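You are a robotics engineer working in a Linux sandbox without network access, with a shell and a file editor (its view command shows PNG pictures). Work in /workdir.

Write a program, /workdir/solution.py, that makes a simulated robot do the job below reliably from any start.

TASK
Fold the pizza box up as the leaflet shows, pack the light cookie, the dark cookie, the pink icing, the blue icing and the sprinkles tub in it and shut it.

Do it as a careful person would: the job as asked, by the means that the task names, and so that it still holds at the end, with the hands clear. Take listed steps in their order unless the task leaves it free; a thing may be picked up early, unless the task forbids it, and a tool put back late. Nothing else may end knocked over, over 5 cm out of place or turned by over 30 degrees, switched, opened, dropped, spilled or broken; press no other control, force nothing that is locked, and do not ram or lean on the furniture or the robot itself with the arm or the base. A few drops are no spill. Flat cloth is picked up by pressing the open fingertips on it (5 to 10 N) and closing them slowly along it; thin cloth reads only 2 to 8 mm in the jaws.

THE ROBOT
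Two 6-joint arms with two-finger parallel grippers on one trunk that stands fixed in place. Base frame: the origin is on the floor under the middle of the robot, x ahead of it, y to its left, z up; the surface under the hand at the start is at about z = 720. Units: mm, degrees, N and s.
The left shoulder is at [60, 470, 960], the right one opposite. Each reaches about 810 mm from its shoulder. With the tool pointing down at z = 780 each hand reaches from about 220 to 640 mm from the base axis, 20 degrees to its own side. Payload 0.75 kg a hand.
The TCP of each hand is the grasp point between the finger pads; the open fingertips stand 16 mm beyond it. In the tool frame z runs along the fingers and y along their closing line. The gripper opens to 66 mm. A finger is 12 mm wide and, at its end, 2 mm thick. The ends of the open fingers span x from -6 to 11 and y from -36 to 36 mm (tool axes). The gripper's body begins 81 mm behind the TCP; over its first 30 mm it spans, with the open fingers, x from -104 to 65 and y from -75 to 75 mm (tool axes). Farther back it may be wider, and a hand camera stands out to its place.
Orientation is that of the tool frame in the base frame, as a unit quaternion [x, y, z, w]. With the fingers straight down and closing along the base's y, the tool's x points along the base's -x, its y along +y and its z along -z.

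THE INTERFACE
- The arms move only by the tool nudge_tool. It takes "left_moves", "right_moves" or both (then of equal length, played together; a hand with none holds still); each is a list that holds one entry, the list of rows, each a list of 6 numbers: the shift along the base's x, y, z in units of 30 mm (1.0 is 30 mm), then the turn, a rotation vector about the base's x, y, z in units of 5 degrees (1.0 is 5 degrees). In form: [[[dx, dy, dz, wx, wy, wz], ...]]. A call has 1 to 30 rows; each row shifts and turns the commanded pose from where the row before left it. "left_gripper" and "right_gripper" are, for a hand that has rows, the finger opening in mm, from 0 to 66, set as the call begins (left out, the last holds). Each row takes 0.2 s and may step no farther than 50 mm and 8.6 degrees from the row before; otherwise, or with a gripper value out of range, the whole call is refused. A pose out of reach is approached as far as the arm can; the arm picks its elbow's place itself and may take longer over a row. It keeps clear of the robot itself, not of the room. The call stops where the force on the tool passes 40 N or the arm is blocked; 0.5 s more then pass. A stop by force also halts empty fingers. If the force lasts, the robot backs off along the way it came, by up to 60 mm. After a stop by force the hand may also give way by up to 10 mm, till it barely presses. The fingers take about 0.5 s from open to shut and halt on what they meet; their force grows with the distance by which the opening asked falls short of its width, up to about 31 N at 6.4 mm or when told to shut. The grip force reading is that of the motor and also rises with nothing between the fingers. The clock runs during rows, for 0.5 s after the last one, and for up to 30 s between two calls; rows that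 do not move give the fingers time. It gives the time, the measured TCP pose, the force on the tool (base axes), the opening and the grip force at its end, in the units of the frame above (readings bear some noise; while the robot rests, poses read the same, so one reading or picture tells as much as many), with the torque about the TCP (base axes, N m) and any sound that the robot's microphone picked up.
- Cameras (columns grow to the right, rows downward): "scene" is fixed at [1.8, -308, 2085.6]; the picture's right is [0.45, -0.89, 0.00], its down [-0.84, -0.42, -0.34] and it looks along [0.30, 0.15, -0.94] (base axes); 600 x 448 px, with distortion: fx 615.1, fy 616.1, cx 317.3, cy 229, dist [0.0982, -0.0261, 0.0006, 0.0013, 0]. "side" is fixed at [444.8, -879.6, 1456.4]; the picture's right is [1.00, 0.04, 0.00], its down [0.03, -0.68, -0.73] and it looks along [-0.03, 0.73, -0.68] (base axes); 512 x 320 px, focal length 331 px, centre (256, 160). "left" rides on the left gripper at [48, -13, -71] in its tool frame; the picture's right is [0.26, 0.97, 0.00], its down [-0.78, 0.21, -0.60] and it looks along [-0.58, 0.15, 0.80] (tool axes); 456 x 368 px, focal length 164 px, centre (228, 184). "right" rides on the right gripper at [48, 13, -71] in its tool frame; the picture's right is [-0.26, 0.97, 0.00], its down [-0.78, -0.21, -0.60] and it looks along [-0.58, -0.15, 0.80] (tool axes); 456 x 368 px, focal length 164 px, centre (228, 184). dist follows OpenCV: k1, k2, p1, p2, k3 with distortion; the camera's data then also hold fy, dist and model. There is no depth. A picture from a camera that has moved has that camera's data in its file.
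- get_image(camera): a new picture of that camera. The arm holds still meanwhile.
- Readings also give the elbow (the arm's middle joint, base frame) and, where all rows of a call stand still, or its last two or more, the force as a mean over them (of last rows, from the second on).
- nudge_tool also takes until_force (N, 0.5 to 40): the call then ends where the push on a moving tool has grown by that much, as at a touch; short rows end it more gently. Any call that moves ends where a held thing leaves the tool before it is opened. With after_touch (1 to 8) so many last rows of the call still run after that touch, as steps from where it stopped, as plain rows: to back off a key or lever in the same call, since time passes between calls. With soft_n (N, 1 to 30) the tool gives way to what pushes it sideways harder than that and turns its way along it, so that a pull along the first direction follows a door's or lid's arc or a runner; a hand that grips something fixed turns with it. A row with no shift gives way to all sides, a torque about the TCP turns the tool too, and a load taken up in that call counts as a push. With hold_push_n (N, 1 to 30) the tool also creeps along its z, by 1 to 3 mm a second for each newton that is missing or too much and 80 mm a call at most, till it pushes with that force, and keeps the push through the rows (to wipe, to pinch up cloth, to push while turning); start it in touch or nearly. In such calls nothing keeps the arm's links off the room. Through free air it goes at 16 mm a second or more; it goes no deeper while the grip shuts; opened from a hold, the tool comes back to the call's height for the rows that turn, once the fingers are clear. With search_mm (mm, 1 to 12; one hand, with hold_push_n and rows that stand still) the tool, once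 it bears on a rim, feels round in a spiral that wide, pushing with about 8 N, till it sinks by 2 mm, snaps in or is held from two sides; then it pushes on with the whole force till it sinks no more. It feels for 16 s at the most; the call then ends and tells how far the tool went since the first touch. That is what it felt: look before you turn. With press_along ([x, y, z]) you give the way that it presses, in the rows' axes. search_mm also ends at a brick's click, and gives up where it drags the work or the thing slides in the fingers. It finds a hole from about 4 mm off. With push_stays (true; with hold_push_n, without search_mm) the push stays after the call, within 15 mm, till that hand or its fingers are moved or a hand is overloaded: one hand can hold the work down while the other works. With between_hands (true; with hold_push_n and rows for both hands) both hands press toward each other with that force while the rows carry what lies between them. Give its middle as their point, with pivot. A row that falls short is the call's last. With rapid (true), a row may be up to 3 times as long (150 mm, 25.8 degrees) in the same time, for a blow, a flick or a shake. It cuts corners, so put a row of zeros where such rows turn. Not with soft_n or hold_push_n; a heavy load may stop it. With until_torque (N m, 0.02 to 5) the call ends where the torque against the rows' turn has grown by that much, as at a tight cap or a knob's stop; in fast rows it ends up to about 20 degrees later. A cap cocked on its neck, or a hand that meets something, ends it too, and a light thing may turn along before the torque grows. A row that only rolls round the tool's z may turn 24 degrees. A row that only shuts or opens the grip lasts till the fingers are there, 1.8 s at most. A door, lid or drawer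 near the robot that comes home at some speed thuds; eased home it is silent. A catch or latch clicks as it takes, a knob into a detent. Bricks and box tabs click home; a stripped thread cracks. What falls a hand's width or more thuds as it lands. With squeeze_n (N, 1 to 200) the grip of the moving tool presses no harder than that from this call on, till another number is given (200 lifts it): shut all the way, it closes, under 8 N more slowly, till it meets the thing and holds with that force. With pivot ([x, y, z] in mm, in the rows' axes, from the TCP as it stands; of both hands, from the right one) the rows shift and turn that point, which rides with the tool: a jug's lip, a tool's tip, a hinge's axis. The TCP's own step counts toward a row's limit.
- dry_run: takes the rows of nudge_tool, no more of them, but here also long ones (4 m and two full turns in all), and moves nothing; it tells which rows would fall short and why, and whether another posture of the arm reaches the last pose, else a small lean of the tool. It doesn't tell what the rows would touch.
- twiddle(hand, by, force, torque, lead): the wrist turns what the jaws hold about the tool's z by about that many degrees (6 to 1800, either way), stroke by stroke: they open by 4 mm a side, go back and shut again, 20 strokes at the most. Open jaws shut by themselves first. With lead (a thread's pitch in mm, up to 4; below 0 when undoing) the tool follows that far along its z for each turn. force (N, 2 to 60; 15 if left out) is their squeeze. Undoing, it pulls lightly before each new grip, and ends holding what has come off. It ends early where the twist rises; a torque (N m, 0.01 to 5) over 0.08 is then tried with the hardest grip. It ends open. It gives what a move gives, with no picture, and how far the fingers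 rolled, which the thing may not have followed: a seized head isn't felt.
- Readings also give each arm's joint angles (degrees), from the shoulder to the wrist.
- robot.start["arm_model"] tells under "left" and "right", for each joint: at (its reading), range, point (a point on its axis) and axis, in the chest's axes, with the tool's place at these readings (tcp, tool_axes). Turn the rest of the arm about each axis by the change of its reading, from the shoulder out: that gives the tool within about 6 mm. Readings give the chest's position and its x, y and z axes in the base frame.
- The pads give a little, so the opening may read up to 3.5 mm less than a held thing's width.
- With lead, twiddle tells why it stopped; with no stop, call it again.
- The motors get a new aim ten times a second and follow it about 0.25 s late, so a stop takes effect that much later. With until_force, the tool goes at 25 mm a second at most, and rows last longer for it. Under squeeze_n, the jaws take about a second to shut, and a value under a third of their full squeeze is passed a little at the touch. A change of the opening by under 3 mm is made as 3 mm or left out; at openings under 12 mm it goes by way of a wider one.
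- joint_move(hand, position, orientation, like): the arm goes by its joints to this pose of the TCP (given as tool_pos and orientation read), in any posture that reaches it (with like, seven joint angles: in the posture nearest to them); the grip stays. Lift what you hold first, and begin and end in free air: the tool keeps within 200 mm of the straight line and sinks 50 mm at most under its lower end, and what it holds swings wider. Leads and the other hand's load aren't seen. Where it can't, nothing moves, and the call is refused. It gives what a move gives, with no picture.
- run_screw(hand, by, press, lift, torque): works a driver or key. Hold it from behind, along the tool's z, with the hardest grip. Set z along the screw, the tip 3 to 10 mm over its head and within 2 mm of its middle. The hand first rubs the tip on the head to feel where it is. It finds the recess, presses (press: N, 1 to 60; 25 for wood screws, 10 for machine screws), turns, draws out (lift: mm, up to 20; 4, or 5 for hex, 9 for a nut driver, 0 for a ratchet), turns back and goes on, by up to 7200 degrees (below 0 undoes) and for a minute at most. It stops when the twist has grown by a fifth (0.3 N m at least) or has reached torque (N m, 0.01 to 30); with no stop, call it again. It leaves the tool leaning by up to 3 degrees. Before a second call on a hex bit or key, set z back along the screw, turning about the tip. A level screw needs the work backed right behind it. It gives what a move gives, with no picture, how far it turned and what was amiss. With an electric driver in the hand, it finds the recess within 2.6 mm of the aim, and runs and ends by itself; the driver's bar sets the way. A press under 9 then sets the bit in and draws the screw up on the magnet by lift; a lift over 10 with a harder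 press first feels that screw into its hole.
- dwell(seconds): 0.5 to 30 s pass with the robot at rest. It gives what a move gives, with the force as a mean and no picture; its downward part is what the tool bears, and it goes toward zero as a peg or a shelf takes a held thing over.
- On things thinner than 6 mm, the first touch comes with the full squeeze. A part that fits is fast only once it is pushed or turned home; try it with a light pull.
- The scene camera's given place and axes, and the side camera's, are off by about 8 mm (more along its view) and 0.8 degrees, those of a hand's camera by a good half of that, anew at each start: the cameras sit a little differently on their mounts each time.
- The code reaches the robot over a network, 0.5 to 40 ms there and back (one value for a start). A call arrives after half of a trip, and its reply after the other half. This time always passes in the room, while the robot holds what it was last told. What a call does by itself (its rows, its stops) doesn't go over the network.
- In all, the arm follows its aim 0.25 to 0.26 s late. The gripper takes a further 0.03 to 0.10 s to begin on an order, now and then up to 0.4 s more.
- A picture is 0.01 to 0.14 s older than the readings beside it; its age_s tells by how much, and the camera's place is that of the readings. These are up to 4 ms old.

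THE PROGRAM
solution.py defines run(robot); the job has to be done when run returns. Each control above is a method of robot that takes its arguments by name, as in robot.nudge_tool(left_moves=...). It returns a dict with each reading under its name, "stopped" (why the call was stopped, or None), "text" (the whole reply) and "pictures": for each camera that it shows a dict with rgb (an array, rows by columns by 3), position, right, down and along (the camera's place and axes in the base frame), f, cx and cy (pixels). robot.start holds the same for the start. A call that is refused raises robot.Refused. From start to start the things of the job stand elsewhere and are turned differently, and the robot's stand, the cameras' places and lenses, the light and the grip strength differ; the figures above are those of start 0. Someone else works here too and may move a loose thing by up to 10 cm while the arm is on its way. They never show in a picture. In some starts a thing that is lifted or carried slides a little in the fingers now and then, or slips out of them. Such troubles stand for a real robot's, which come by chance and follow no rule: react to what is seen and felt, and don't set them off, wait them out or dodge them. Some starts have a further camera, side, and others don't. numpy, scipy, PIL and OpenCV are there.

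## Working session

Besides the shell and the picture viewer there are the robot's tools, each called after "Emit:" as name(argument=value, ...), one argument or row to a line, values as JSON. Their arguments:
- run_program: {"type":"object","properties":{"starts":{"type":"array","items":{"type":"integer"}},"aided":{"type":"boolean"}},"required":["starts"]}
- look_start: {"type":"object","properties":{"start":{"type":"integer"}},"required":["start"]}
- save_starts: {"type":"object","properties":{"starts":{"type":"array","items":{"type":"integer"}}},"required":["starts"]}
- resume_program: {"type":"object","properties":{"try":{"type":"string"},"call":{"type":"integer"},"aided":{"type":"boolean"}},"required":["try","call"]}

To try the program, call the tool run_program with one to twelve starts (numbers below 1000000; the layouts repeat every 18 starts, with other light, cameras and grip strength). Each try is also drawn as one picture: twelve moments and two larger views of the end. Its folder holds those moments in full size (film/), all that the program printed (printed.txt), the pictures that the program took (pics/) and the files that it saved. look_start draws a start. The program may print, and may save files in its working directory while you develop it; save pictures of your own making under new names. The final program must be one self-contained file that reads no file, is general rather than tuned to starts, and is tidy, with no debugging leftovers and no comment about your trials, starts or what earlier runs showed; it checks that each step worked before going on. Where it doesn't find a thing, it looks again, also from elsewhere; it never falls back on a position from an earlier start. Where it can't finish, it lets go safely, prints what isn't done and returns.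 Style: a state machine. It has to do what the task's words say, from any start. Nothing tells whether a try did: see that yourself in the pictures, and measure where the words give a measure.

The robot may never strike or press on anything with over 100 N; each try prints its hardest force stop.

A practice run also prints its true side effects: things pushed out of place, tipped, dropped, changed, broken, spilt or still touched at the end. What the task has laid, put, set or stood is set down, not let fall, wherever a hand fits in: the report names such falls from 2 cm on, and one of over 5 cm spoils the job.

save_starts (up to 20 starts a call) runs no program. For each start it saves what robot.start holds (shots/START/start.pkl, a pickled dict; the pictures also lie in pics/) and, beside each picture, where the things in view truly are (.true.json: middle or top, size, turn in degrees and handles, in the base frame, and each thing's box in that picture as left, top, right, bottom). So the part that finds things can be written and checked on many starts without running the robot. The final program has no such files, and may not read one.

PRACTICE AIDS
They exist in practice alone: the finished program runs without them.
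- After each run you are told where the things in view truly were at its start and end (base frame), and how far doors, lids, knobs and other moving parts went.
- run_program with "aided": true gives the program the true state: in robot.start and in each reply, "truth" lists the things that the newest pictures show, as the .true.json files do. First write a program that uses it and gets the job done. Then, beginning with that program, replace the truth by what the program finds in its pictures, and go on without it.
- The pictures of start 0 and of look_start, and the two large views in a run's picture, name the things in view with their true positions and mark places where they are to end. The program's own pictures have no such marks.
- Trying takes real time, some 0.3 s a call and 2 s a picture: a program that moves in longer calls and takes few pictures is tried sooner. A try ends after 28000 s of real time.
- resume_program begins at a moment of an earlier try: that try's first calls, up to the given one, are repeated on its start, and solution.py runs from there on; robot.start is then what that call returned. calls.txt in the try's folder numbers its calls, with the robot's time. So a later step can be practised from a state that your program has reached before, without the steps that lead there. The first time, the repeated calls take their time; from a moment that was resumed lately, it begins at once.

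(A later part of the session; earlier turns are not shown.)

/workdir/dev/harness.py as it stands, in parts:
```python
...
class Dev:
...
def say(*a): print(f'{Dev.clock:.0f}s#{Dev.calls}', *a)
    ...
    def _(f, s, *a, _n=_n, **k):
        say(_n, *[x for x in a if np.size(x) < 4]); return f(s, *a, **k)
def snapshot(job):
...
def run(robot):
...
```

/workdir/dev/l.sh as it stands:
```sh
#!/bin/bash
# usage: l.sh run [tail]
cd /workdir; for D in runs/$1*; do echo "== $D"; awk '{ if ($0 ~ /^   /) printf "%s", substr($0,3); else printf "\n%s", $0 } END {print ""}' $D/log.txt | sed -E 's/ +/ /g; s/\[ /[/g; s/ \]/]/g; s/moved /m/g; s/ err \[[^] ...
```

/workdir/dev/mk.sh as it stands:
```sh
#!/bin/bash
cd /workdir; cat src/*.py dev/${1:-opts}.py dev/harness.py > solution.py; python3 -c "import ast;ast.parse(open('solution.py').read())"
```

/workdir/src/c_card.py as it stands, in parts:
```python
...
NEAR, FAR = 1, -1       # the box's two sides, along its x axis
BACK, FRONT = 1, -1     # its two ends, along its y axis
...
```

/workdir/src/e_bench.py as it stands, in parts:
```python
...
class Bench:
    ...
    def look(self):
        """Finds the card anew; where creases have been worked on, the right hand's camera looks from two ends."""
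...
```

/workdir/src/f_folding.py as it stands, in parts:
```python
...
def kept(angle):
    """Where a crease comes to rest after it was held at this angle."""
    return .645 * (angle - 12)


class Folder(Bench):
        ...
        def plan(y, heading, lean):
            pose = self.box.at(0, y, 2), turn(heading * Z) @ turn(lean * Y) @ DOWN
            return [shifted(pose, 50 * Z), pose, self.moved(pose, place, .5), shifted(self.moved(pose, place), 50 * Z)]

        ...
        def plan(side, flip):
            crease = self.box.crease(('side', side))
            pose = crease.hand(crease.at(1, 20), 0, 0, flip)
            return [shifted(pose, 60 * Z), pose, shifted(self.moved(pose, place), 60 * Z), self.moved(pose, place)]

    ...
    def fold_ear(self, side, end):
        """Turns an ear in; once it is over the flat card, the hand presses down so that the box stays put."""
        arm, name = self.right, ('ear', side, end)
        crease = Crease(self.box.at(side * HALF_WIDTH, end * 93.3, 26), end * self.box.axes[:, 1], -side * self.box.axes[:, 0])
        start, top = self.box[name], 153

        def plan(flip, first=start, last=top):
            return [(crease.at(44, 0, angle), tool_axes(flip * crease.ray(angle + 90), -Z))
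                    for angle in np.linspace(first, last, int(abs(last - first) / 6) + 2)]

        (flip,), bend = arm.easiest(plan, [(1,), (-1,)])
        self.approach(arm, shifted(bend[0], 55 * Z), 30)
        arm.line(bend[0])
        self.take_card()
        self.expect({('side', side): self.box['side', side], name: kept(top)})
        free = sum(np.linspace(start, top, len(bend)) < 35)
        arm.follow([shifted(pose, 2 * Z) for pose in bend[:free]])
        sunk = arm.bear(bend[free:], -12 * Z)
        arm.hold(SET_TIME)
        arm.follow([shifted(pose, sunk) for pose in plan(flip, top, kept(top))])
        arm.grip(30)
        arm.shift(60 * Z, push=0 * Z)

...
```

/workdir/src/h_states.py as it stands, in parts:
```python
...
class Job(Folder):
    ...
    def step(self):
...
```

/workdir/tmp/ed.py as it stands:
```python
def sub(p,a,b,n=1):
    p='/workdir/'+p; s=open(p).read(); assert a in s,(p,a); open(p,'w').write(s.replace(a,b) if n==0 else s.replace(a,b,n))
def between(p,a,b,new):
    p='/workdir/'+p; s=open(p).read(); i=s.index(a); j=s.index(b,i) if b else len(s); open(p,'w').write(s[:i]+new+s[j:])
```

```bash
cd /workdir; dev/l.sh 059
```

```text
== runs/059_start1

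#82 survey [376.7 -149.7 145.8] [1.3 1.9 0.2] longer 0.8 m[2 2 0]
#84 move_blank [405. -325. 162.] m[-2 77 -9]
#94 move_blank [405. -325. 162.] m[6 12 -2]
#104 lift_side 1 m[3 3 3] sN=45(-2) eNf=1(-1)
#139 stand_side 1 145 m[-4 7 1] sN=87(-2) eNf=-10(+8) eNb=-10(+8)
#161 lift_side -1 m[19 -10 1] sF=78(+0) eFf=1(-1)
#195 stand_side -1 145 m[6 -5 1] sF=83(-0) eFf=-1(-0) eFb=-1(-2)
#217 move_box [412. -385. 187.] m[3 -2 0]
#227 fold_ear 1 -1 m[-56 -42 -30] sN=87(-2) eNf=60(-0)
#251 move_box [412. -385. 187.] m[1 1 0]
#261 fold_ear 1 -1 m[0 -3 0] sN=87(+0) eNf=90(-0)
#283 fold_ear -1 -1 m[27 -16 14] sF=83(-0) eFf=78(-1)
#306 move_box [412. -385. 187.] m[3 -1 0]
#316 fold_ear -1 -1 m[5 1 1] sF=83(-1) eFf=91(-1)
#337 fold_ear 1 1 m[-74 24 34] sN=87(-1) eNb=57(+0)
#361 move_box [412. -385. 187.] m[3 -5 0]
#371 fold_ear 1 1 m[-2 -1 0] sN=87(+0) eNb=91(+2)
#393 fold_ear -1 1 m[56 40 -29] sF=83(-0) eFb=61(+0)
#416 move_box [412. -385. 187.] m[2 2 0]
#426 fold_ear -1 1 m[7 4 -2] sF=83(-0) eFb=88(+2)
#448 tip_over -1 m[-4 -5 -1] fr=25(+1)
#467 raise_front m[2 -2 0] fr=50(+1)
#486 roll_front m[8 -8 0] fr=52(+1) ri=57(-3) in=16(+3)
#513 lock_front m[10 1 1] fr=45(-9) ri=22(+62) in=84(+11) eNf=87(+9) eFf=84(+12)
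#553 lock_front
#559 STOP 5 (right hand): the force on the tool passed its limit at 53 N (the reading
front_wall: the right hand was stopped m[1 -1 0] fr=52(-3) ri=28(+24) in=84(-22) eNf=90(+2) eFf=91(+5)
#570 lock_front
#576 STOP 4 (right hand): the force on the tool passed its limit at 53 N (the reading
front_wall: the right hand was stopped m[2 -1 0] fr=52(-2) ri=28(+24) in=84(-23) eNf=90(+3) eFf=91(+5)
#587 lock_front
#593 STOP 4 (right hand): the force on the tool passed its limit at 54 N (the reading
front_wall: the right hand was stopped m[2 -2 0] fr=52(-2) ri=28(+22) in=84(-21) eNf=90(+2) eFf=91(+4)
#604 lock_front
#610 STOP 4 (right hand): the force on the tool passed its limit at 54 N (the reading
front_wall: the right hand was stopped
Not done: front_wall, back_wall, wings, flap
#613 end front_wall cpu 51
== runs/059_start11

#81 survey [303.5 -296.4 175.1] [-2.9 -1. 0.3] longer -0.2 m[1 0 0]
#83 move_blank [405. -325. 162.] m[-14 10 1]
#93 lift_side 1 m[-25 1 -6] sN=74(-2) eNf=1(-0)
#128 move_blank [405. -325. 162.] m[-5 1 -3]
#138 stand_side 1 145 m[-4 2 0] sN=83(-0) eNf=-1(+0) eNb=-1(+1) wF=0(+4)
#161 lift_side -1 m[-42 34 -7] sF=44(+1) eFf=0(-1)
#194 move_box [405. -325. 162.] m[-1 1 0]
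#204 stand_side -1 145
sides: the fingers missed the card m[-12 5 1] sF=46(-1) eFf=0(-1) eFb=0(+0)
#224 stand_side -1 145 m[7 -4 0] sF=82(-0) eFf=-1(-1) eFb=-1(-1)
#246 move_box [412. -385. 187.] m[3 0 -1]
#256 fold_ear 1 -1 m[0 -3 -1] sN=83(-0) eNf=82(-1)
#279 fold_ear 1 -1 m[-3 -3 -1] sN=83(-0) eNf=90(-1)
#300 fold_ear -1 -1 m[3 -3 1] sF=82(-1) eFf=89(-1)
#323 fold_ear 1 1 m[-58 26 28] sN=83(-1) eNb=64(+0) wF=0(+4)
#346 move_box [412. -385. 187.] m[2 -2 1]
#356 fold_ear 1 1 m[-6 -1 1] sN=83(-1) eNb=90(+1)
#378 fold_ear -1 1 m[48 37 -27] sF=83(-1) eFb=64(+1)
#401 move_box [412. -385. 187.] m[2 1 0]
#411 fold_ear -1 1 m[7 5 -4] sF=83(-1) eFb=87(+1)
#433 tip_over -1 m[0 -2 0] fr=26(+0)
#452 raise_front m[0 -2 0] fr=50(+1)
#471 roll_front m[4 -9 0] fr=52(+1) ri=57(-9) in=19(+10)
#498 lock_front
#509 STOP 1 (right hand): the held thing left the tool; the commanded pose is now the
#515 heard: click, click m[1 -2 0] fr=90(+2) ri=80(-4) in=99(-9) eNf=90(-0) eFf=90(-8) m[-1 -3 0]
#533 tip_over 1 m[9 -8 -5] ba=18(+2)
#552 move_box [365. -222. 167.] m[1 -1 0]
#562 fold_wing -1 m[7 11 -1] ba=15(+12) li=-2(-14) wF=91(-0)
#590 move_box [405. -205. 190.] m[1 2 -1]
#600 fold_wing 1
wings: the card has been mm[9 3 -3]
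#616 fold_wing 1 m[-1 2 0] ba=18(+2) li=-2(-2) wN=90(-1)
#644 fold_flap m[-2 2 0] ba=18(+2) li=-2(-2) fl=69(-1)
#669 end done cpu 58
== runs/059_start13

#81 survey [358.6 -160.7 180.6] [0.2 0.7 0.3] longer 0.8 m[4 4 0]
#83 move_blank [405. -325. 162.] m[2 63 15]
#93 move_blank [405. -325. 162.] m[-16 32 11]
#103 lift_side 1 m[-22 2 -1] sN=78(+0) eNf=1(-3)
#138 move_blank [405. -325. 162.] m[-4 8 4]
#148 stand_side 1 145 m[-5 3 -1] sN=83(+0) eNf=-1(+0) eNb=-1(+1)
#171 lift_side -1 m[13 -9 5] sF=51(-1) eFf=-1(+1)
#206 stand_side -1 145 m[9 0 0] sF=83(-1) eFf=-1(-0) eFb=-1(-2)
#228 move_box [412. -385. 187.] m[2 2 -1]
#238 fold_ear 1 -1 m[-7 -11 -6] sN=83(+1) eNf=82(-1)
#261 fold_ear 1 -1 m[-7 -3 -2] sN=83(+1) eNf=90(-1)
#282 fold_ear -1 -1 m[40 -29 22] sF=83(-2) eFf=68(-1) wF=0(+5)
#305 move_box [412. -385. 187.] m[2 1 0]
#315 fold_ear -1 -1 m[7 -4 3] sF=83(-1) eFf=88(-1)
#337 fold_ear 1 1 m[-66 21 31] sN=84(-1) eNb=61(+1)
#360 move_box [412. -385. 187.] m[2 2 0]
#370 fold_ear 1 1 m[-7 1 1] sN=84(+1) eNb=90(+1)
#392 fold_ear -1 1 m[54 39 -28] sF=83(-0) eFb=63(+2)
#415 move_box [412. -385. 187.] m[2 1 -1]
#425 fold_ear -1 1 m[4 2 -1] sF=83(-0) eFb=90(+3)
#447 tip_over -1 m[-5 -3 -1] fr=26(-1)
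#466 raise_front m[-2 -1 -1] fr=50(-0)
#485 roll_front m[3 -7 -1] fr=52(+1) ri=57(-3) in=18(+4)
#512 lock_front
#523 STOP 1 (right hand): the held thing left the tool; the commanded pose is now the
#530 heard: click, click m[6 0 0] fr=90(+0) ri=80(+6) in=100(+1) eNf=90(-3) eFf=90(-5) m[-4 -2 1]
#548 tip_over 1 m[5 -7 -4] ba=18(-0)
#567 move_box [365. -222. 167.] m[2 -3 0]
#577 fold_wing -1 m[4 4 0] ba=17(+0) li=-2(-1) wF=91(-3)
#605 move_box [405. -205. 190.] m[1 1 -1]
#615 fold_wing 1 m[1 -3 0] ba=19(+2) li=-2(-2) wN=90(-1)
#643 fold_flap m[-2 -1 0] ba=19(+1) li=-2(-1) fl=69(-1)
#668 end done cpu 59
== runs/059_start6

#81 survey [517.2 -304.5 189.4] [1.4 -0.7 -0.1] longer -0.9 m[3 1 0]
#83 move_blank [405. -325. 162.] m[30 -1 3]
#93 lift_side 1 m[1 7 0] sN=48(-3) eNf=-0(-1)
#135 stand_side 1 145 m[-6 1 0] sN=84(+0) eNf=-1(+5) eNb=-1(+1)
#157 lift_side -1 m[0 -3 -1] sF=47(+1) eFf=0(-1)
#192 stand_side -1 145 m[7 -4 0] sF=82(-0) eFf=-1(+0) eFb=-1(-2)
#214 move_box [412. -385. 187.] m[1 2 0]
#224 fold_ear 1 -1 m[-5 -7 -4] sN=84(+1) eNf=89(-1)
#247 fold_ear -1 -1 m[2 -4 2] sF=83(+0) eFf=88(+6)
#270 fold_ear 1 1 m[-54 24 26] sN=84(-1) eNb=65(-1)
#293 move_box [412. -385. 187.] m[2 1 0]
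#303 fold_ear 1 1 m[-6 1 1] sN=84(+1) eNb=90(+1)
#325 fold_ear -1 1 m[43 36 -26] sF=83(-0) eFb=66(-0)
#348 move_box [412. -385. 187.] m[2 1 0]
#358 fold_ear -1 1 m[3 2 -1] sF=83(+0) eFb=90(+1)
#380 tip_over -1 m[-3 -2 -1] fr=26(-1)
#399 raise_front m[-1 -2 0] fr=50(+1)
#418 roll_front m[5 -8 0] fr=52(-0) ri=57(+0) in=18(+1) eFf=88(+7)
#445 lock_front
#456 STOP 1 (right hand): the force on the tool passed its limit at 40 N (the reading
front_wall: the right hand was stopped m[8 -9 0] fr=52(-4) ri=43(+30) in=53(+48) eNf=88(+14) eFf=89(+6)
#467 lock_front
#473 STOP 8 (right hand): the force on the tool passed its limit at 51 N (the reading
front_wall: the right hand was stopped m[-1 -4 0] fr=52(-1) ri=54(+7) in=53(-6) eNf=88(+2) eFf=90(+3)
#484 lock_front
#490 STOP 8 (right hand): the force on the tool passed its limit at 60 N (the reading
front_wall: the right hand was stopped m[1 -2 0] fr=52(+2) ri=54(+6) in=53(+49) eNf=89(+6) eFf=89(+9)
#501 lock_front
#507 STOP 9 (right hand): the force on the tool passed its limit at 52 N (the reading
front_wall: the right hand was stopped m[1 -2 0] fr=52(+2) ri=54(+6) in=53(+48) eNf=89(+6) eFf=90(+5)
#518 lock_front
#524 STOP 8 (right hand): the force on the tool passed its limit at 56 N (the reading
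front_wall: the right hand was stopped
Not done: front_wall, back_wall, wings, flap
#527 end front_wall cpu 46
```

```bash
cd /workdir; cat runs/059_start6/stops.txt | head -30 | cut -c1-400; grep -n "" runs/059_start6/calls.txt | sed -n '446,460p' | cut -c1-200; cat runs/059_start6/steps.txt | tr '\n' ';'; echo; cat runs/059_start1/steps.txt | tr '\n' ';'; ls runs/059_start6/pics | tail -32 | tr '\n' ' '; ls runs/059_start6/film
```

```text
456 clock: 746.1
left_tool_pos: [351.5, 331.5, 1005.2]
left_orientation: [-0.004, 1.0, -0.004, 0.003]
left_ft_force: [0.4, 0.6, 0.3]
left_moment: [-0.02, -0.02, -0.01]
left_finger_gap: 66.0
left_finger_force: 0.1
left_joint angles: [25.2, -6.2, 0.0, 107.7, 0.3, 78.0, 25.6]
left_elbow: [84.0, 458.9, 1265.0]
right_tool_pos: [422.6, -311.2, 769.2]
right_orientation: [-0.042, 0.999, -0.004, 0.016]
right_ft_force: [-3.5, -0.2, 2.3]
right_moment: [0.05, -0.19, 0.01]
right_finger_gap: 34.4
right_finger_force: 19.7
right_joint angles: [24.2, 28.3, 0.0, 110.9, -1.7, 39.3, 20.7]
right_elbow: [237.9, -389.8, 1196.2]
right joints allow a turn about the tool's z of: [150.0, -190.0]
chest position: [0.0, 0.2, 960.2]
chest axes: [[1.0, 0.0, 0.0001], [0.0, 1.0, -0.0001], [-0.0001, 0.0001, 1.0]]
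stops so far: 1, the hardest at 40 N
stopped in row 1 (right hand): the force on the tool passed its limit at 40 N (the readings are from after the stop); the commanded pose is now the measured one
473 clock: 766.7
left_tool_pos: [351.5, 331.5, 1005.2]
left_orientation: [-0.004, 1.0, -0.004, 0.003]
left_ft_force: [-0.1, 0.5, -0.5]
left_moment: [0.02, 0.0, 0.0]
left_finger_gap: 66.0
left_finger_force: 0.1
left_joint angles: [25.2, -6.2, 0.0, 107.7, 0.3, 78.0, 25.6]
446:446 732.8 s nudge_tool
447:447 733.5 s nudge_tool
448:448 735.6 s joint_move
449:449 735.6 s get_image
450:450 737.3 s nudge_tool
451:451 738.8 s nudge_tool
452:452 741.3 s nudge_tool
453:453 742.5 s nudge_tool
454:454 743.8 s nudge_tool
455:455 745.0 s nudge_tool
456:456 746.1 s nudge_tool
457:457 747.4 s nudge_tool
458:458 748.9 s nudge_tool
459:459 750.7 s joint_move
460:460 752.8 s joint_move
0 0.0 survey;81 101.0 sides;91 113.7 sides;127 197.5 sides;149 237.6 sides;184 314.3 sides;206 353.5 sides;214 361.2 ears;222 374.1 ears;239 406.5 ears;262 444.4 ears;285 481.2 ears;301 501.0 ears;317 530.2 ears;340 566.3 ears;356 585.2 ears;372 613.4 ears;380 619.6 front_wall;391 645.9 front_wall;409 678.8 front_wall;436 723.7 front_wall;459 750.7 front_wall;476 771.2 front_wall;493 791.8 front_wall;510 812.2 front_wall;
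0 0.0 survey;82 105.0 sides;92 119.0 sides;102 130.8 sides;131 200.2 sides;153 238.1 sides;187 313.1 sides;209 350.5 sides;217 357.8 ears;225 370.6 ears;243 403.3 ears;259 422.7 ears;275 451.7 ears;298 488.2 ears;314 505.8 ears;329 533.5 ears;353 570.6 ears;369 589.9 ears;385 618.7 ears;408 654.5 ears;424 673.7 ears;440 701.9 ears;448 708.2 front_wall;459 733.9 front_wall;477 766.5 front_wall;504 812.0 front_wall;545 858.0 front_wall;562 877.5 front_wall;579 897.2 front_wall;596 917.0 front_wall;496_right.json 496_right.png 499_right.json 499_right.png 501_scene.json 501_scene.png 504_scene.json 504_scene.png 513_right.json 513_right.png 516_right.json 516_right.png 518_scene.json 518_scene.png 521_scene.json 521_scene.png 530_right.json 530_right.png 533_right.json 533_right.png 535_scene.json 535_scene.png 538_scene.json 538_scene.png 547_right.json 547_right.png 550_right.json 550_right.png 552_scene.json 552_scene.png 555_scene.json 555_scene.png 00_0s.png
01_75s.png
02_164s.png
03_301s.png
04_441s.png
05_503s.png
06_573s.png
07_653s.png
08_736s.png
09_778s.png
10_802s.png
11_833s.png
```

```bash
cd /workdir; cat > dev/o1.py <<'E'


USE_TRUTH, EXTRA, STOP_AT = True, False, 'back_wall'
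LOUD = 'move_blank move_box lift_side stand_side fold_ear tip_over raise_front roll_front lock_front fold_wing fold_flap'.split()
def MAIN(job):
    job.look()
    Dev.verbose = ('', 'front', 'ridge', 'inner', ('ear', NEAR, FRONT), ('ear', FAR, FRONT), ('side', NEAR), ('side', FAR))
    job.step()
E
dev/mk.sh o1
```

```text
(no output)
```

Emit:
resume_program(
  try="059_start6",
  call=436,
  aided=true,
)

```text
start 6: the program crashed; ended at 725 s after 0 calls; force stops 0; side effects: none; picture: runs/060_start6/film.png
truly, at the start (base frame, mm): pizza box middle [516.0, -304.0, 721.0], turned -171.0 degrees; light cookie middle [567.0, 25.0, 732.0], turned 100.0 degrees; pizza box inside top [516.0, -305.0, 723.0], turned -171.0 degrees; dark cookie middle [543.0, 98.0, 732.0], turned 120.0 degrees; pink icing middle [481.0, 11.0, 735.0], turned 100.0 degrees; blue icing middle [459.0, 84.0, 735.0], turned 100.0 degrees; sprinkles tub middle [393.0, 35.0, 735.0], turned 100.0 degrees; pizza box right front ear middle [382.0, -202.0, 721.0], turned to -0.0 degrees (shut 90.0, open 0.0); pizza box right side middle [402.0, -323.0, 721.0], turned to 0.0 degrees (shut 90.0, open 0.0); pizza box front wall middle [496.0, -184.0, 721.0], turned to -0.0 degrees (shut 90.0, open 0.0); pizza box wall top middle [491.0, -157.0, 721.0], turned to -0.0 degrees (shut 90.0, open 0.0); pizza box inner wall middle [487.0, -131.0, 721.0], turned to 0.0 degrees (shut 90.0, open 0.0); pizza box right back ear middle [422.0, -441.0, 721.0], turned to 0.0 degrees (shut 90.0, open 0.0); lighting board middle [585.0, 565.0, 767.0], turned -180.0 degrees; pizza box left front ear middle [610.0, -164.0, 721.0], turned to -0.0 degrees (shut 90.0, open 0.0); pizza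 box back wall middle [536.0, -423.0, 721.0], turned to -0.0 degrees (shut 90.0, open 0.0)
truly, at the end (base frame, mm): pizza box middle [472.0, -396.0, 722.0], turned -156.0 degrees; light cookie middle [567.0, 25.0, 732.0], turned 100.0 degrees; pizza box inside top [473.0, -398.0, 723.0], turned -156.0 degrees; dark cookie middle [543.0, 98.0, 732.0], turned 120.0 degrees; pink icing middle [481.0, 11.0, 735.0], turned 100.0 degrees; blue icing middle [459.0, 84.0, 735.0], turned 100.0 degrees; sprinkles tub middle [393.0, 35.0, 735.0], turned 100.0 degrees; pizza box right front ear middle [374.0, -336.0, 749.0], turned to 86.7 degrees (shut 90.0, open 0.0); pizza box right side middle [386.0, -434.0, 746.0], turned to 83.1 degrees (shut 90.0, open 0.0); pizza box front wall middle [424.0, -286.0, 722.0], turned to -0.0 degrees (shut 90.0, open 0.0); pizza box left front ear middle [493.0, -272.0, 750.0], turned to 65.6 degrees (shut 90.0, open 0.0); pizza box wall top middle [413.0, -261.0, 721.0], turned to -0.0 degrees (shut 90.0, open 0.0); pizza box inner wall middle [402.0, -236.0, 722.0], turned to 0.2 degrees (shut 90.0, open 0.0); pizza box left side middle [560.0, -358.0, 745.0], turned to 80.5 degrees (shut 90.0, open 0.0); pizza box right back ear middle [434.0, -545.0, 745.0], turned to -1.0 degrees (shut 90.0, open 0.0); pizza box back wall middle [521.0, -507.0, 721.0], turned to 0.0 degrees (shut 90.0, open 0.0)
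truly, parts that move: pizza box right front ear turns from 90 (shut) to 0 (open) degrees: -0 at the start, -10.7 to 152.1 on the way, 86.7 at the end; pizza box right side turns from 90 (shut) to 0 (open) degrees: 0 at the start, 0 to 139.6 on the way, 83.1 at the end; pizza box front wall turns from 90 (shut) to 0 (open) degrees: -0 at the start, -1.5 to 2.3 on the way, -0 at the end; pizza box wall top turns from 90 (shut) to 0 (open) degrees: -0 at the start, -0 to 1 on the way, -0 at the end; pizza box inner wall turns from 90 (shut) to 0 (open) degrees: 0 at the start, 0 to 0.4 on the way, 0.2 at the end; pizza box right back ear turns from 90 (shut) to 0 (open) degrees: 0 at the start, -10.6 to 0 on the way, -1 at the end; pizza box left front ear turns from 90 (shut) to 0 (open) degrees: -0 at the start, -12.2 to 130.6 on the way, 65.6 at the end; pizza box back wall turns from 90 (shut) to 0 (open) degrees: -0 at the start, -1.2 to 0.3 on the way, 0 at the end
Traceback (most recent call last):
  File "solution.py", line 1501, in run
    if robot.start['clock'] > .5: restore(job, robot.start)
                                  ~~~~~~~^^^^^^^^^^^^^^^^^^
  File "solution.py", line 1466, in restore
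    c, l, rr = S['key']
               ~^^^^^^^
TypeError: tuple indices must be integers or slices, not str
```

```bash
cd /workdir; cat > tmp/e1.py <<'E'
from ed import *
sub('src/f_folding.py',"len(bend)) < 35)","len(bend)) < 14)")
sub('src/f_folding.py',"for pose in plan(flip, top, kept(top))])","for pose in plan(flip, top, kept(top) + 6)])")
sub('dev/harness.py',"                c, l, rr = S['key']","                if not isinstance(S, dict) or 'key' not in S: break\n                c, l, rr = S['key']")
sub('dev/harness.py',"        say(_n, *[x for x in a if np.size(x) < 4]); return f(s, *a, **k)",
"""        say(_n, *[x for x in a if np.size(x) < 4 and not isinstance(x, Arm)]); old = Dev.verbose; Dev.verbose = VERBOSE.get(_n, old)
        try: return f(s, *a, **k)
        finally: Dev.verbose = old""")
E
(cd tmp; python3 e1.py)
cat > dev/opts.py <<'E'


USE_TRUTH, EXTRA, STOP_AT = True, False, 'back_wall'
LOUD = 'move_blank move_box lift_side stand_side fold_ear tip_over raise_front roll_front lock_front fold_wing fold_flap'.split()
VERBOSE = {'lock_front': ('', 'front', 'ridge', 'inner', ('ear', NEAR, FRONT), ('ear', FAR, FRONT), ('side', NEAR), ('side', FAR))}
def MAIN(job):
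    job.TRIES['front_wall'] = 7
    job.run()
E
dev/mk.sh; cat dev/prim0.py | sed -n '/def pack/,$p'; cat dev/e9.py
```

```text
    def pack(s, name, slot, squeeze, arm):
        a = arm; s.look(); a.pic(a.h); s.T.update(truth(a.log[-1][1])); t = s.T[name]; p = A(*t['centre'][:2], 724 + 6 + s.dz * 0); q = s.P(*slot, 3 + 6 - s.dz); d = t['size'][0]
        def G(p, az, tilt): y = A(*cs(az), 0); return at(p, rv(y * tilt) @ tool(y, -Z))
        def plan(az, az2, tilt): return [G(p + 70 * Z, az, tilt), G(p, az, tilt), G(q + 80 * Z, az2, tilt), G(q, az2, tilt)]
        o = [(az, s.yaw + k + e, tl) for tl in (0, 10, -10, 20, -20, 28, -28) for e in (0, 15, -15) for k in (0, 180) for az in (s.yaw + k + e + j for j in (0, 20, -20, 45, -45))]
        sc = [(min(min(margin(a.h, *P) for P in plan(*v)), 6) - 1e-3 * k, k) for k, v in enumerate(o)]; m, k = max(sc); print(name, o[k], m); Ps = plan(*o[k])
        a.grip(66, squeeze_n=200); a.jump(*Ps[0]); a.line(Ps[1][0] + 20 * Z, Ps[1][1]); a.settle(); a.line(*Ps[1]); a.show('at')
        a.grip(0, 8, squeeze_n=squeeze); a.show('grip'); a.line(*Ps[0]); a.line(*Ps[2]); a.line(Ps[3][0] + 12 * Z, Ps[3][1]); a.line(*Ps[3]); a.show('down')
        a.grip(min(66, d + 7), 3, squeeze_n=200); a.line(*Ps[2]); a.show('up')
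def lidpose(s, tb, tl, r=155, off=0):
    H = s.end(1); sl = tb + tl
    p = H.o + 48.2 * H.ray(tb) + r * H.ray(sl) + (1.5 + off) * H.ray(sl - 90)
    pitch = np.interp(sl, (90, 180), (40, 75)); z = -H.ray(pitch)
    R = tool(s.B[:, 0], z)
    if R[2, 0] < 0: R = tool(-s.B[:, 0], z)
    x = np.interp(sl - pitch, (80, 100), (9.5, -1.5))
    return p - R @ A(x, 0, 16), R

def lidframe(s, tb, tl):
    H = s.end(1); return H.o + 48.2 * H.ray(tb), np.c_[s.B[:, 0], H.ray(tb + tl), H.ray(tb + tl + 90)]
def fork(s, tl, out, d=18, x0=46, tb=90, sy=140):
    o, L = lidframe(s, tb, tl); Ap, Bp = o + L @ A(x0, sy, -1.5), o + L @ A(88.1 + out, sy, d)
    y = unit(Bp - Ap); R = tool(y, np.cross(y, L[:, 1]) * np.sign(np.cross(y, L[:, 1]) @ L[:, 2]))
    if R[:, 0] @ L[:, 1] < 0: R = R @ Rz(180)
    R = R @ Ry(-np.interp(tl, (30, 60), (28, 5)))
    return at((Ap + Bp) / 2, R), np.linalg.norm(Bp - Ap)
def rod(s, p, yaw=15, pitch=28):
    z = s.B @ Rz(-yaw) @ A(0, *cs(-pitch)); R = tool(np.cross(z, Z), z)
    if R[2, 0] < 0: R = R @ Rz(180)
    return at(p, R)
def rear(s, tl, r, pitch, roll, gap, fl):
    o, L = lidframe(s, 90, tl); F = o + L @ A(0, r, -1.5); z = -s.end(1).ray(pitch)
    R = tool(s.B[:, 0], z)
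    if R[2, 0] < 0: R = tool(-s.B[:, 0], z)
    n = R[:, 0]; R = R @ Rz(fl * roll)
    return at(F - n * (gap / 2 + np.interp(roll, (0, 90), (5.5, 1))), R)
def poke(s, tl, ph, d, pitch=35, fl=1, back=0):
    o, L = lidframe(s, 90, tl); c, sn = cs(ph); p = o + L @ A(0, 182.3 + d * c + 1.5 * sn, d * sn - 1.5 * c)
    z = s.B @ Rz(20) @ A(0, *cs(-pitch)); return at(p - back * z, tool(fl * Z, z))
def horn(s, y, z, pitch, fl):
    d = s.B @ Rz(12) @ A(0, *cs(-pitch)); return at(s.P(0, y, z), tool(fl * s.B[:, 1], d))
def flat(s, tl, fl, lift=0):
    o, L = lidframe(s, 89, tl + 1); R = rear(s, tl, 68, tl, 90, 60, fl)[1]
    return at(o + L @ A(0, 37, -1.5 - lift), R)
def run(robot):
    s = Job(robot); a, b = s.a, s.b; MUTE[:] = ['front', 'inner', 'side', 'ear', 'top']
    def see(t, arm=b): arm.pic('side'); print(t, arm.tip().round(), boxtext(arm.log[-1][1]))
    b.shift(150 * Z); a.shift(100 * Z, push=0 * Z); see('free', a); s.hold(15); see('15', a); s.look()
    P = rod(s, s.P(0, -70, 49.7), -20, 55); b.jump(P[0] + 70 * Z, P[1]); b.line(*P, step=8); b.follow([P], push=-10 * Z); see('pressed'); s.hold(10)
    b.shift(150 * Z, push=0 * Z); see('free'); s.hold(30); see('30'); s.hold(30); see('60'); a.pic('scene')
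```

Emit:
run_program(
  starts=[1,6,3,8],
  aided=true,
)

```text
start 1: the program ran to its end; ended at 781 s after 526 calls; force stops 1, the hardest at 40 N; side effects: none; picture: runs/061_start1/film.png
truly, at the start (base frame, mm): pizza box middle [375.0, -152.0, 721.0], turned 146.0 degrees; light cookie middle [334.0, 212.0, 732.0], turned -92.0 degrees; pizza box inside top [374.0, -153.0, 723.0], turned 146.0 degrees; dark cookie middle [344.0, 136.0, 732.0], turned -72.0 degrees; pink icing middle [421.0, 209.0, 735.0], turned -92.0 degrees; blue icing middle [429.0, 133.0, 735.0], turned -92.0 degrees; sprinkles tub middle [503.0, 168.0, 735.0], turned -92.0 degrees; teal party tray middle [415.0, 171.0, 725.0], turned -92.0 degrees; pizza box right side middle [280.0, -86.0, 721.0], turned to 0.0 degrees (shut 90.0, open 0.0); pizza box right front ear middle [349.0, 15.0, 721.0], turned to 0.0 degrees (shut 90.0, open 0.0); pizza box right back ear middle [212.0, -186.0, 721.0], turned to 0.0 degrees (shut 90.0, open 0.0); pizza box front wall middle [444.0, -52.0, 721.0], turned to -0.0 degrees (shut 90.0, open 0.0); pizza box wall top middle [459.0, -29.0, 721.0], turned to -0.0 degrees (shut 90.0, open 0.0); pizza box back wall middle [307.0, -251.0, 721.0], turned to -0.0 degrees (shut 90.0, open 0.0); pizza box inner wall middle [474.0, -7.0, 721.0], turned to -0.0 degrees (shut 90.0, open 0.0); pizza box left side middle [471.0, -217.0, 721.0], turned to -0.0 degrees (shut 90.0, open 0.0)
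truly, at the end (base frame, mm): pizza box middle [426.0, -385.0, 722.0], turned -178.0 degrees; light cookie middle [334.0, 212.0, 732.0], turned -92.0 degrees; pizza box inside top [426.0, -386.0, 723.0], turned -178.0 degrees; dark cookie middle [344.0, 136.0, 732.0], turned -72.0 degrees; pink icing middle [421.0, 209.0, 735.0], turned -92.0 degrees; blue icing middle [429.0, 133.0, 735.0], turned -92.0 degrees; sprinkles tub middle [503.0, 168.0, 735.0], turned -92.0 degrees; pizza box lid flap middle [441.0, -732.0, 722.0], turned to 0.4 degrees (shut 90.0, open 0.0); pizza box lid middle [436.0, -621.0, 721.0], turned to 0.0 degrees (shut 90.0, open 0.0); pizza box right lid wing middle [330.0, -628.0, 722.0], turned to 0.3 degrees (shut 90.0, open 0.0); pizza box left lid wing middle [542.0, -619.0, 722.0], turned to 0.1 degrees (shut 90.0, open 0.0); pizza box right back ear middle [365.0, -480.0, 746.0], turned to 90.7 degrees (shut 90.0, open 0.0); pizza box back wall middle [431.0, -505.0, 721.0], turned to -0.0 degrees (shut 90.0, open 0.0); pizza box left back ear middle [495.0, -476.0, 746.0], turned to 87.0 degrees (shut 90.0, open 0.0); teal party tray middle [415.0, 171.0, 725.0], turned -92.0 degrees; pizza box right side middle [334.0, -388.0, 746.0], turned to 88.8 degrees (shut 90.0, open 0.0)
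truly, parts that move: pizza box right side turns from 90 (shut) to 0 (open) degrees: 0 at the start, 0 to 146.1 on the way, 88.8 at the end; pizza box right front ear turns from 90 (shut) to 0 (open) degrees: 0 at the start, -23.2 to 145 on the way, 89.6 at the end; pizza box right back ear turns from 90 (shut) to 0 (open) degrees: 0 at the start, -23.7 to 153.7 on the way, 90.7 at the end; pizza box front wall turns from 90 (shut) to 0 (open) degrees: -0 at the start, -2.2 to 90.8 on the way, 89.5 at the end; pizza box wall top turns from 90 (shut) to 0 (open) degrees: -0 at the start, -0 to 97.8 on the way, 79.6 at the end; pizza box back wall turns from 90 (shut) to 0 (open) degrees: -0 at the start, -2.5 to 1.7 on the way, -0 at the end; pizza box inner wall turns from 90 (shut) to 0 (open) degrees: -0 at the start, -0.2 to 108.4 on the way, 99.4 at the end; pizza box left side turns from 90 (shut) to 0 (open) degrees: -0 at the start, -0 to 139.1 on the way, 88.8 at the end

start 6: the program ran to its end; ended at 771 s after 501 calls; force stops 0; side effects: none; picture: runs/061_start6/film.png
truly, at the start (base frame, mm): pizza box middle [516.0, -304.0, 721.0], turned -171.0 degrees; light cookie middle [567.0, 25.0, 732.0], turned 100.0 degrees; pizza box inside top [516.0, -305.0, 723.0], turned -171.0 degrees; dark cookie middle [543.0, 98.0, 732.0], turned 120.0 degrees; pink icing middle [481.0, 11.0, 735.0], turned 100.0 degrees; blue icing middle [459.0, 84.0, 735.0], turned 100.0 degrees; sprinkles tub middle [393.0, 35.0, 735.0], turned 100.0 degrees; pizza box right front ear middle [382.0, -202.0, 721.0], turned to -0.0 degrees (shut 90.0, open 0.0); pizza box right side middle [402.0, -323.0, 721.0], turned to 0.0 degrees (shut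 90.0, open 0.0); pizza box front wall middle [496.0, -184.0, 721.0], turned to -0.0 degrees (shut 90.0, open 0.0); pizza box wall top middle [491.0, -157.0, 721.0], turned to -0.0 degrees (shut 90.0, open 0.0); pizza box inner wall middle [487.0, -131.0, 721.0], turned to 0.0 degrees (shut 90.0, open 0.0); pizza box right back ear middle [422.0, -441.0, 721.0], turned to 0.0 degrees (shut 90.0, open 0.0); lighting board middle [585.0, 565.0, 767.0], turned -180.0 degrees; pizza box left front ear middle [610.0, -164.0, 721.0], turned to -0.0 degrees (shut 90.0, open 0.0); pizza box back wall middle [536.0, -423.0, 721.0], turned to -0.0 degrees (shut 90.0, open 0.0)
truly, at the end (base frame, mm): pizza box middle [422.0, -392.0, 722.0], turned -176.0 degrees; light cookie middle [567.0, 25.0, 732.0], turned 100.0 degrees; pizza box inside top [422.0, -394.0, 723.0], turned -176.0 degrees; dark cookie middle [543.0, 98.0, 732.0], turned 120.0 degrees; pink icing middle [481.0, 11.0, 735.0], turned 100.0 degrees; blue icing middle [459.0, 84.0, 735.0], turned 100.0 degrees; sprinkles tub middle [393.0, 35.0, 735.0], turned 100.0 degrees; pizza box lid middle [437.0, -628.0, 721.0], turned to 0.1 degrees (shut 90.0, open 0.0); pizza box lid flap middle [444.0, -739.0, 722.0], turned to 0.1 degrees (shut 90.0, open 0.0); pizza box right lid wing middle [332.0, -638.0, 722.0], turned to 0.2 degrees (shut 90.0, open 0.0); pizza box left lid wing middle [543.0, -625.0, 722.0], turned to 0.2 degrees (shut 90.0, open 0.0); pizza box right back ear middle [363.0, -489.0, 746.0], turned to 90.6 degrees (shut 90.0, open 0.0); pizza box back wall middle [430.0, -513.0, 722.0], turned to -0.1 degrees (shut 90.0, open 0.0); pizza box left back ear middle [493.0, -481.0, 746.0], turned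 to 90.3 degrees (shut 90.0, open 0.0); pizza box right side middle [330.0, -398.0, 746.0], turned to 88.8 degrees (shut 90.0, open 0.0); pizza box left side middle [514.0, -386.0, 746.0], turned to 88.8 degrees (shut 90.0, open 0.0)
truly, parts that move: pizza box right front ear turns from 90 (shut) to 0 (open) degrees: -0 at the start, -14.8 to 152.6 on the way, 89.6 at the end; pizza box right side turns from 90 (shut) to 0 (open) degrees: 0 at the start, 0 to 141.6 on the way, 88.8 at the end; pizza box front wall turns from 90 (shut) to 0 (open) degrees: -0 at the start, -2.5 to 91.2 on the way, 89.5 at the end; pizza box wall top turns from 90 (shut) to 0 (open) degrees: -0 at the start, -0.2 to 98.9 on the way, 80.1 at the end; pizza box inner wall turns from 90 (shut) to 0 (open) degrees: 0 at the start, 0 to 108.1 on the way, 98.9 at the end; pizza box right back ear turns from 90 (shut) to 0 (open) degrees: 0 at the start, -14.8 to 153.4 on the way, 90.6 at the end; pizza box left front ear turns from 90 (shut) to 0 (open) degrees: -0 at the start, -10.8 to 150.5 on the way, 89.6 at the end; pizza box back wall turns from 90 (shut) to 0 (open) degrees: -0 at the start, -1.8 to 4.1 on the way, -0.1 at the end

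start 3: the program ran to its end; ended at 735 s after 479 calls; force stops 0; side effects: none; picture: runs/061_start3/film.png
truly, at the start (base frame, mm): pizza box middle [413.0, -246.0, 721.0], turned 165.0 degrees; light cookie middle [524.0, 62.0, 732.0], turned 82.0 degrees; pizza box inside top [413.0, -248.0, 723.0], turned 165.0 degrees; dark cookie middle [523.0, 139.0, 732.0], turned 102.0 degrees; pink icing middle [438.0, 74.0, 735.0], turned 82.0 degrees; blue icing middle [439.0, 151.0, 735.0], turned 82.0 degrees; sprinkles tub middle [361.0, 123.0, 735.0], turned 82.0 degrees; pizza box left side middle [525.0, -275.0, 721.0], turned to 0.0 degrees (shut 90.0, open 0.0); pizza box back wall middle [382.0, -363.0, 721.0], turned to -0.0 degrees (shut 90.0, open 0.0); pizza box left back ear middle [494.0, -392.0, 721.0], turned to 0.0 degrees (shut 90.0, open 0.0); pizza box front wall middle [444.0, -129.0, 721.0], turned to -0.0 degrees (shut 90.0, open 0.0); pizza box left front ear middle [556.0, -157.0, 721.0], turned to -0.0 degrees (shut 90.0, open 0.0); pizza box right side middle [301.0, -217.0, 721.0], turned to 0.0 degrees (shut 90.0, open 0.0); pizza box wall top middle [451.0, -103.0, 721.0], turned to -0.0 degrees (shut 90.0, open 0.0); teal party tray middle [448.0, 111.0, 725.0], turned 82.0 degrees; pizza box right back ear middle [271.0, -333.0, 721.0], turned to 0.0 degrees (shut 90.0, open 0.0)
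truly, at the end (base frame, mm): pizza box middle [414.0, -390.0, 722.0], turned -174.0 degrees; light cookie middle [524.0, 62.0, 732.0], turned 82.0 degrees; pizza box inside top [415.0, -392.0, 723.0], turned -174.0 degrees; dark cookie middle [523.0, 139.0, 732.0], turned 102.0 degrees; pink icing middle [438.0, 74.0, 735.0], turned 82.0 degrees; blue icing middle [439.0, 151.0, 735.0], turned 82.0 degrees; sprinkles tub middle [361.0, 123.0, 735.0], turned 82.0 degrees; pizza box lid middle [440.0, -625.0, 721.0], turned to 0.0 degrees (shut 90.0, open 0.0); pizza box lid flap middle [452.0, -735.0, 722.0], turned to 0.1 degrees (shut 90.0, open 0.0); pizza box right lid wing middle [335.0, -639.0, 722.0], turned to 0.3 degrees (shut 90.0, open 0.0); pizza box left lid wing middle [545.0, -617.0, 722.0], turned to 0.2 degrees (shut 90.0, open 0.0); pizza box right back ear middle [360.0, -491.0, 746.0], turned to 87.5 degrees (shut 90.0, open 0.0); pizza box back wall middle [427.0, -510.0, 722.0], turned to -0.0 degrees (shut 90.0, open 0.0); pizza box left back ear middle [489.0, -476.0, 746.0], turned to 88.8 degrees (shut 90.0, open 0.0); pizza box right side middle [323.0, -400.0, 746.0], turned to 88.8 degrees (shut 90.0, open 0.0); teal party tray middle [448.0, 111.0, 725.0], turned 82.0 degrees
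truly, parts that move: pizza box left side turns from 90 (shut) to 0 (open) degrees: 0 at the start, 0 to 139 on the way, 88.8 at the end; pizza box back wall turns from 90 (shut) to 0 (open) degrees: -0 at the start, -2.4 to 1.2 on the way, -0 at the end; pizza box left back ear turns from 90 (shut) to 0 (open) degrees: 0 at the start, -9.4 to 150.5 on the way, 88.8 at the end; pizza box front wall turns from 90 (shut) to 0 (open) degrees: -0 at the start, -1.6 to 91.4 on the way, 89.5 at the end; pizza box left front ear turns from 90 (shut) to 0 (open) degrees: -0 at the start, -9.4 to 152 on the way, 89.6 at the end; pizza box right side turns from 90 (shut) to 0 (open) degrees: 0 at the start, 0 to 140.8 on the way, 88.8 at the end; pizza box wall top turns from 90 (shut) to 0 (open) degrees: -0 at the start, -0 to 98.4 on the way, 79.7 at the end; pizza box right back ear turns from 90 (shut) to 0 (open) degrees: 0 at the start, -13.1 to 148.4 on the way, 87.5 at the end

start 8: the program ran to its end; ended at 684 s after 447 calls; force stops 0; side effects: none; picture: runs/061_start8/film.png
truly, at the start (base frame, mm): pizza box middle [401.0, -181.0, 721.0], turned 153.0 degrees; light cookie middle [287.0, 213.0, 732.0], turned -95.0 degrees; pizza box inside top [401.0, -183.0, 723.0], turned 153.0 degrees; dark cookie middle [292.0, 136.0, 732.0], turned -75.0 degrees; pink icing middle [373.0, 205.0, 735.0], turned -95.0 degrees; blue icing middle [376.0, 128.0, 735.0], turned -95.0 degrees; sprinkles tub middle [452.0, 159.0, 735.0], turned -95.0 degrees; pizza box right side middle [298.0, -129.0, 721.0], turned to 0.0 degrees (shut 90.0, open 0.0); pizza box right front ear middle [354.0, -20.0, 721.0], turned to -0.0 degrees (shut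 90.0, open 0.0); pizza box front wall middle [456.0, -74.0, 721.0], turned to -0.0 degrees (shut 90.0, open 0.0); pizza box wall top middle [469.0, -50.0, 721.0], turned to -0.0 degrees (shut 90.0, open 0.0); teal party tray middle [365.0, 167.0, 725.0], turned -95.0 degrees; pizza box right back ear middle [244.0, -236.0, 721.0], turned to 0.0 degrees (shut 90.0, open 0.0); pizza box inner wall middle [481.0, -26.0, 721.0], turned to 0.0 degrees (shut 90.0, open 0.0); pizza box back wall middle [347.0, -289.0, 721.0], turned to -0.0 degrees (shut 90.0, open 0.0); pizza box left side middle [504.0, -234.0, 721.0], turned to 0.0 degrees (shut 90.0, open 0.0)
truly, at the end (base frame, mm): pizza box middle [412.0, -395.0, 722.0], turned -177.0 degrees; light cookie middle [287.0, 213.0, 732.0], turned -95.0 degrees; pizza box inside top [412.0, -397.0, 723.0], turned -177.0 degrees; dark cookie middle [292.0, 136.0, 732.0], turned -75.0 degrees; pink icing middle [373.0, 205.0, 735.0], turned -95.0 degrees; blue icing middle [376.0, 128.0, 735.0], turned -95.0 degrees; sprinkles tub middle [452.0, 159.0, 735.0], turned -95.0 degrees; pizza box lid middle [424.0, -631.0, 721.0], turned to 0.0 degrees (shut 90.0, open 0.0); pizza box lid flap middle [429.0, -742.0, 722.0], turned to 0.1 degrees (shut 90.0, open 0.0); pizza box right lid wing middle [318.0, -640.0, 722.0], turned to 0.3 degrees (shut 90.0, open 0.0); pizza box left lid wing middle [530.0, -629.0, 722.0], turned to 0.1 degrees (shut 90.0, open 0.0); pizza box right back ear middle [352.0, -492.0, 746.0], turned to 88.3 degrees (shut 90.0, open 0.0); pizza box back wall middle [418.0, -516.0, 722.0], turned to -0.0 degrees (shut 90.0, open 0.0); pizza box left back ear middle [482.0, -486.0, 746.0], turned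 to 87.4 degrees (shut 90.0, open 0.0); teal party tray middle [365.0, 167.0, 725.0], turned -95.0 degrees; pizza box right side middle [320.0, -400.0, 746.0], turned to 88.8 degrees (shut 90.0, open 0.0)
truly, parts that move: pizza box right side turns from 90 (shut) to 0 (open) degrees: 0 at the start, 0 to 146 on the way, 88.8 at the end; pizza box right front ear turns from 90 (shut) to 0 (open) degrees: -0 at the start, -22.7 to 147.5 on the way, 89.6 at the end; pizza box front wall turns from 90 (shut) to 0 (open) degrees: -0 at the start, -0.6 to 90.7 on the way, 89.5 at the end; pizza box wall top turns from 90 (shut) to 0 (open) degrees: -0 at the start, -0 to 98.2 on the way, 80.1 at the end; pizza box right back ear turns from 90 (shut) to 0 (open) degrees: 0 at the start, -23.2 to 149.7 on the way, 88.3 at the end; pizza box inner wall turns from 90 (shut) to 0 (open) degrees: 0 at the start, 0 to 108 on the way, 98.9 at the end; pizza box back wall turns from 90 (shut) to 0 (open) degrees: -0 at the start, -2.4 to 1 on the way, -0 at the end; pizza box left side turns from 90 (shut) to 0 (open) degrees: 0 at the start, 0 to 139.2 on the way, 88.8 at the end
```

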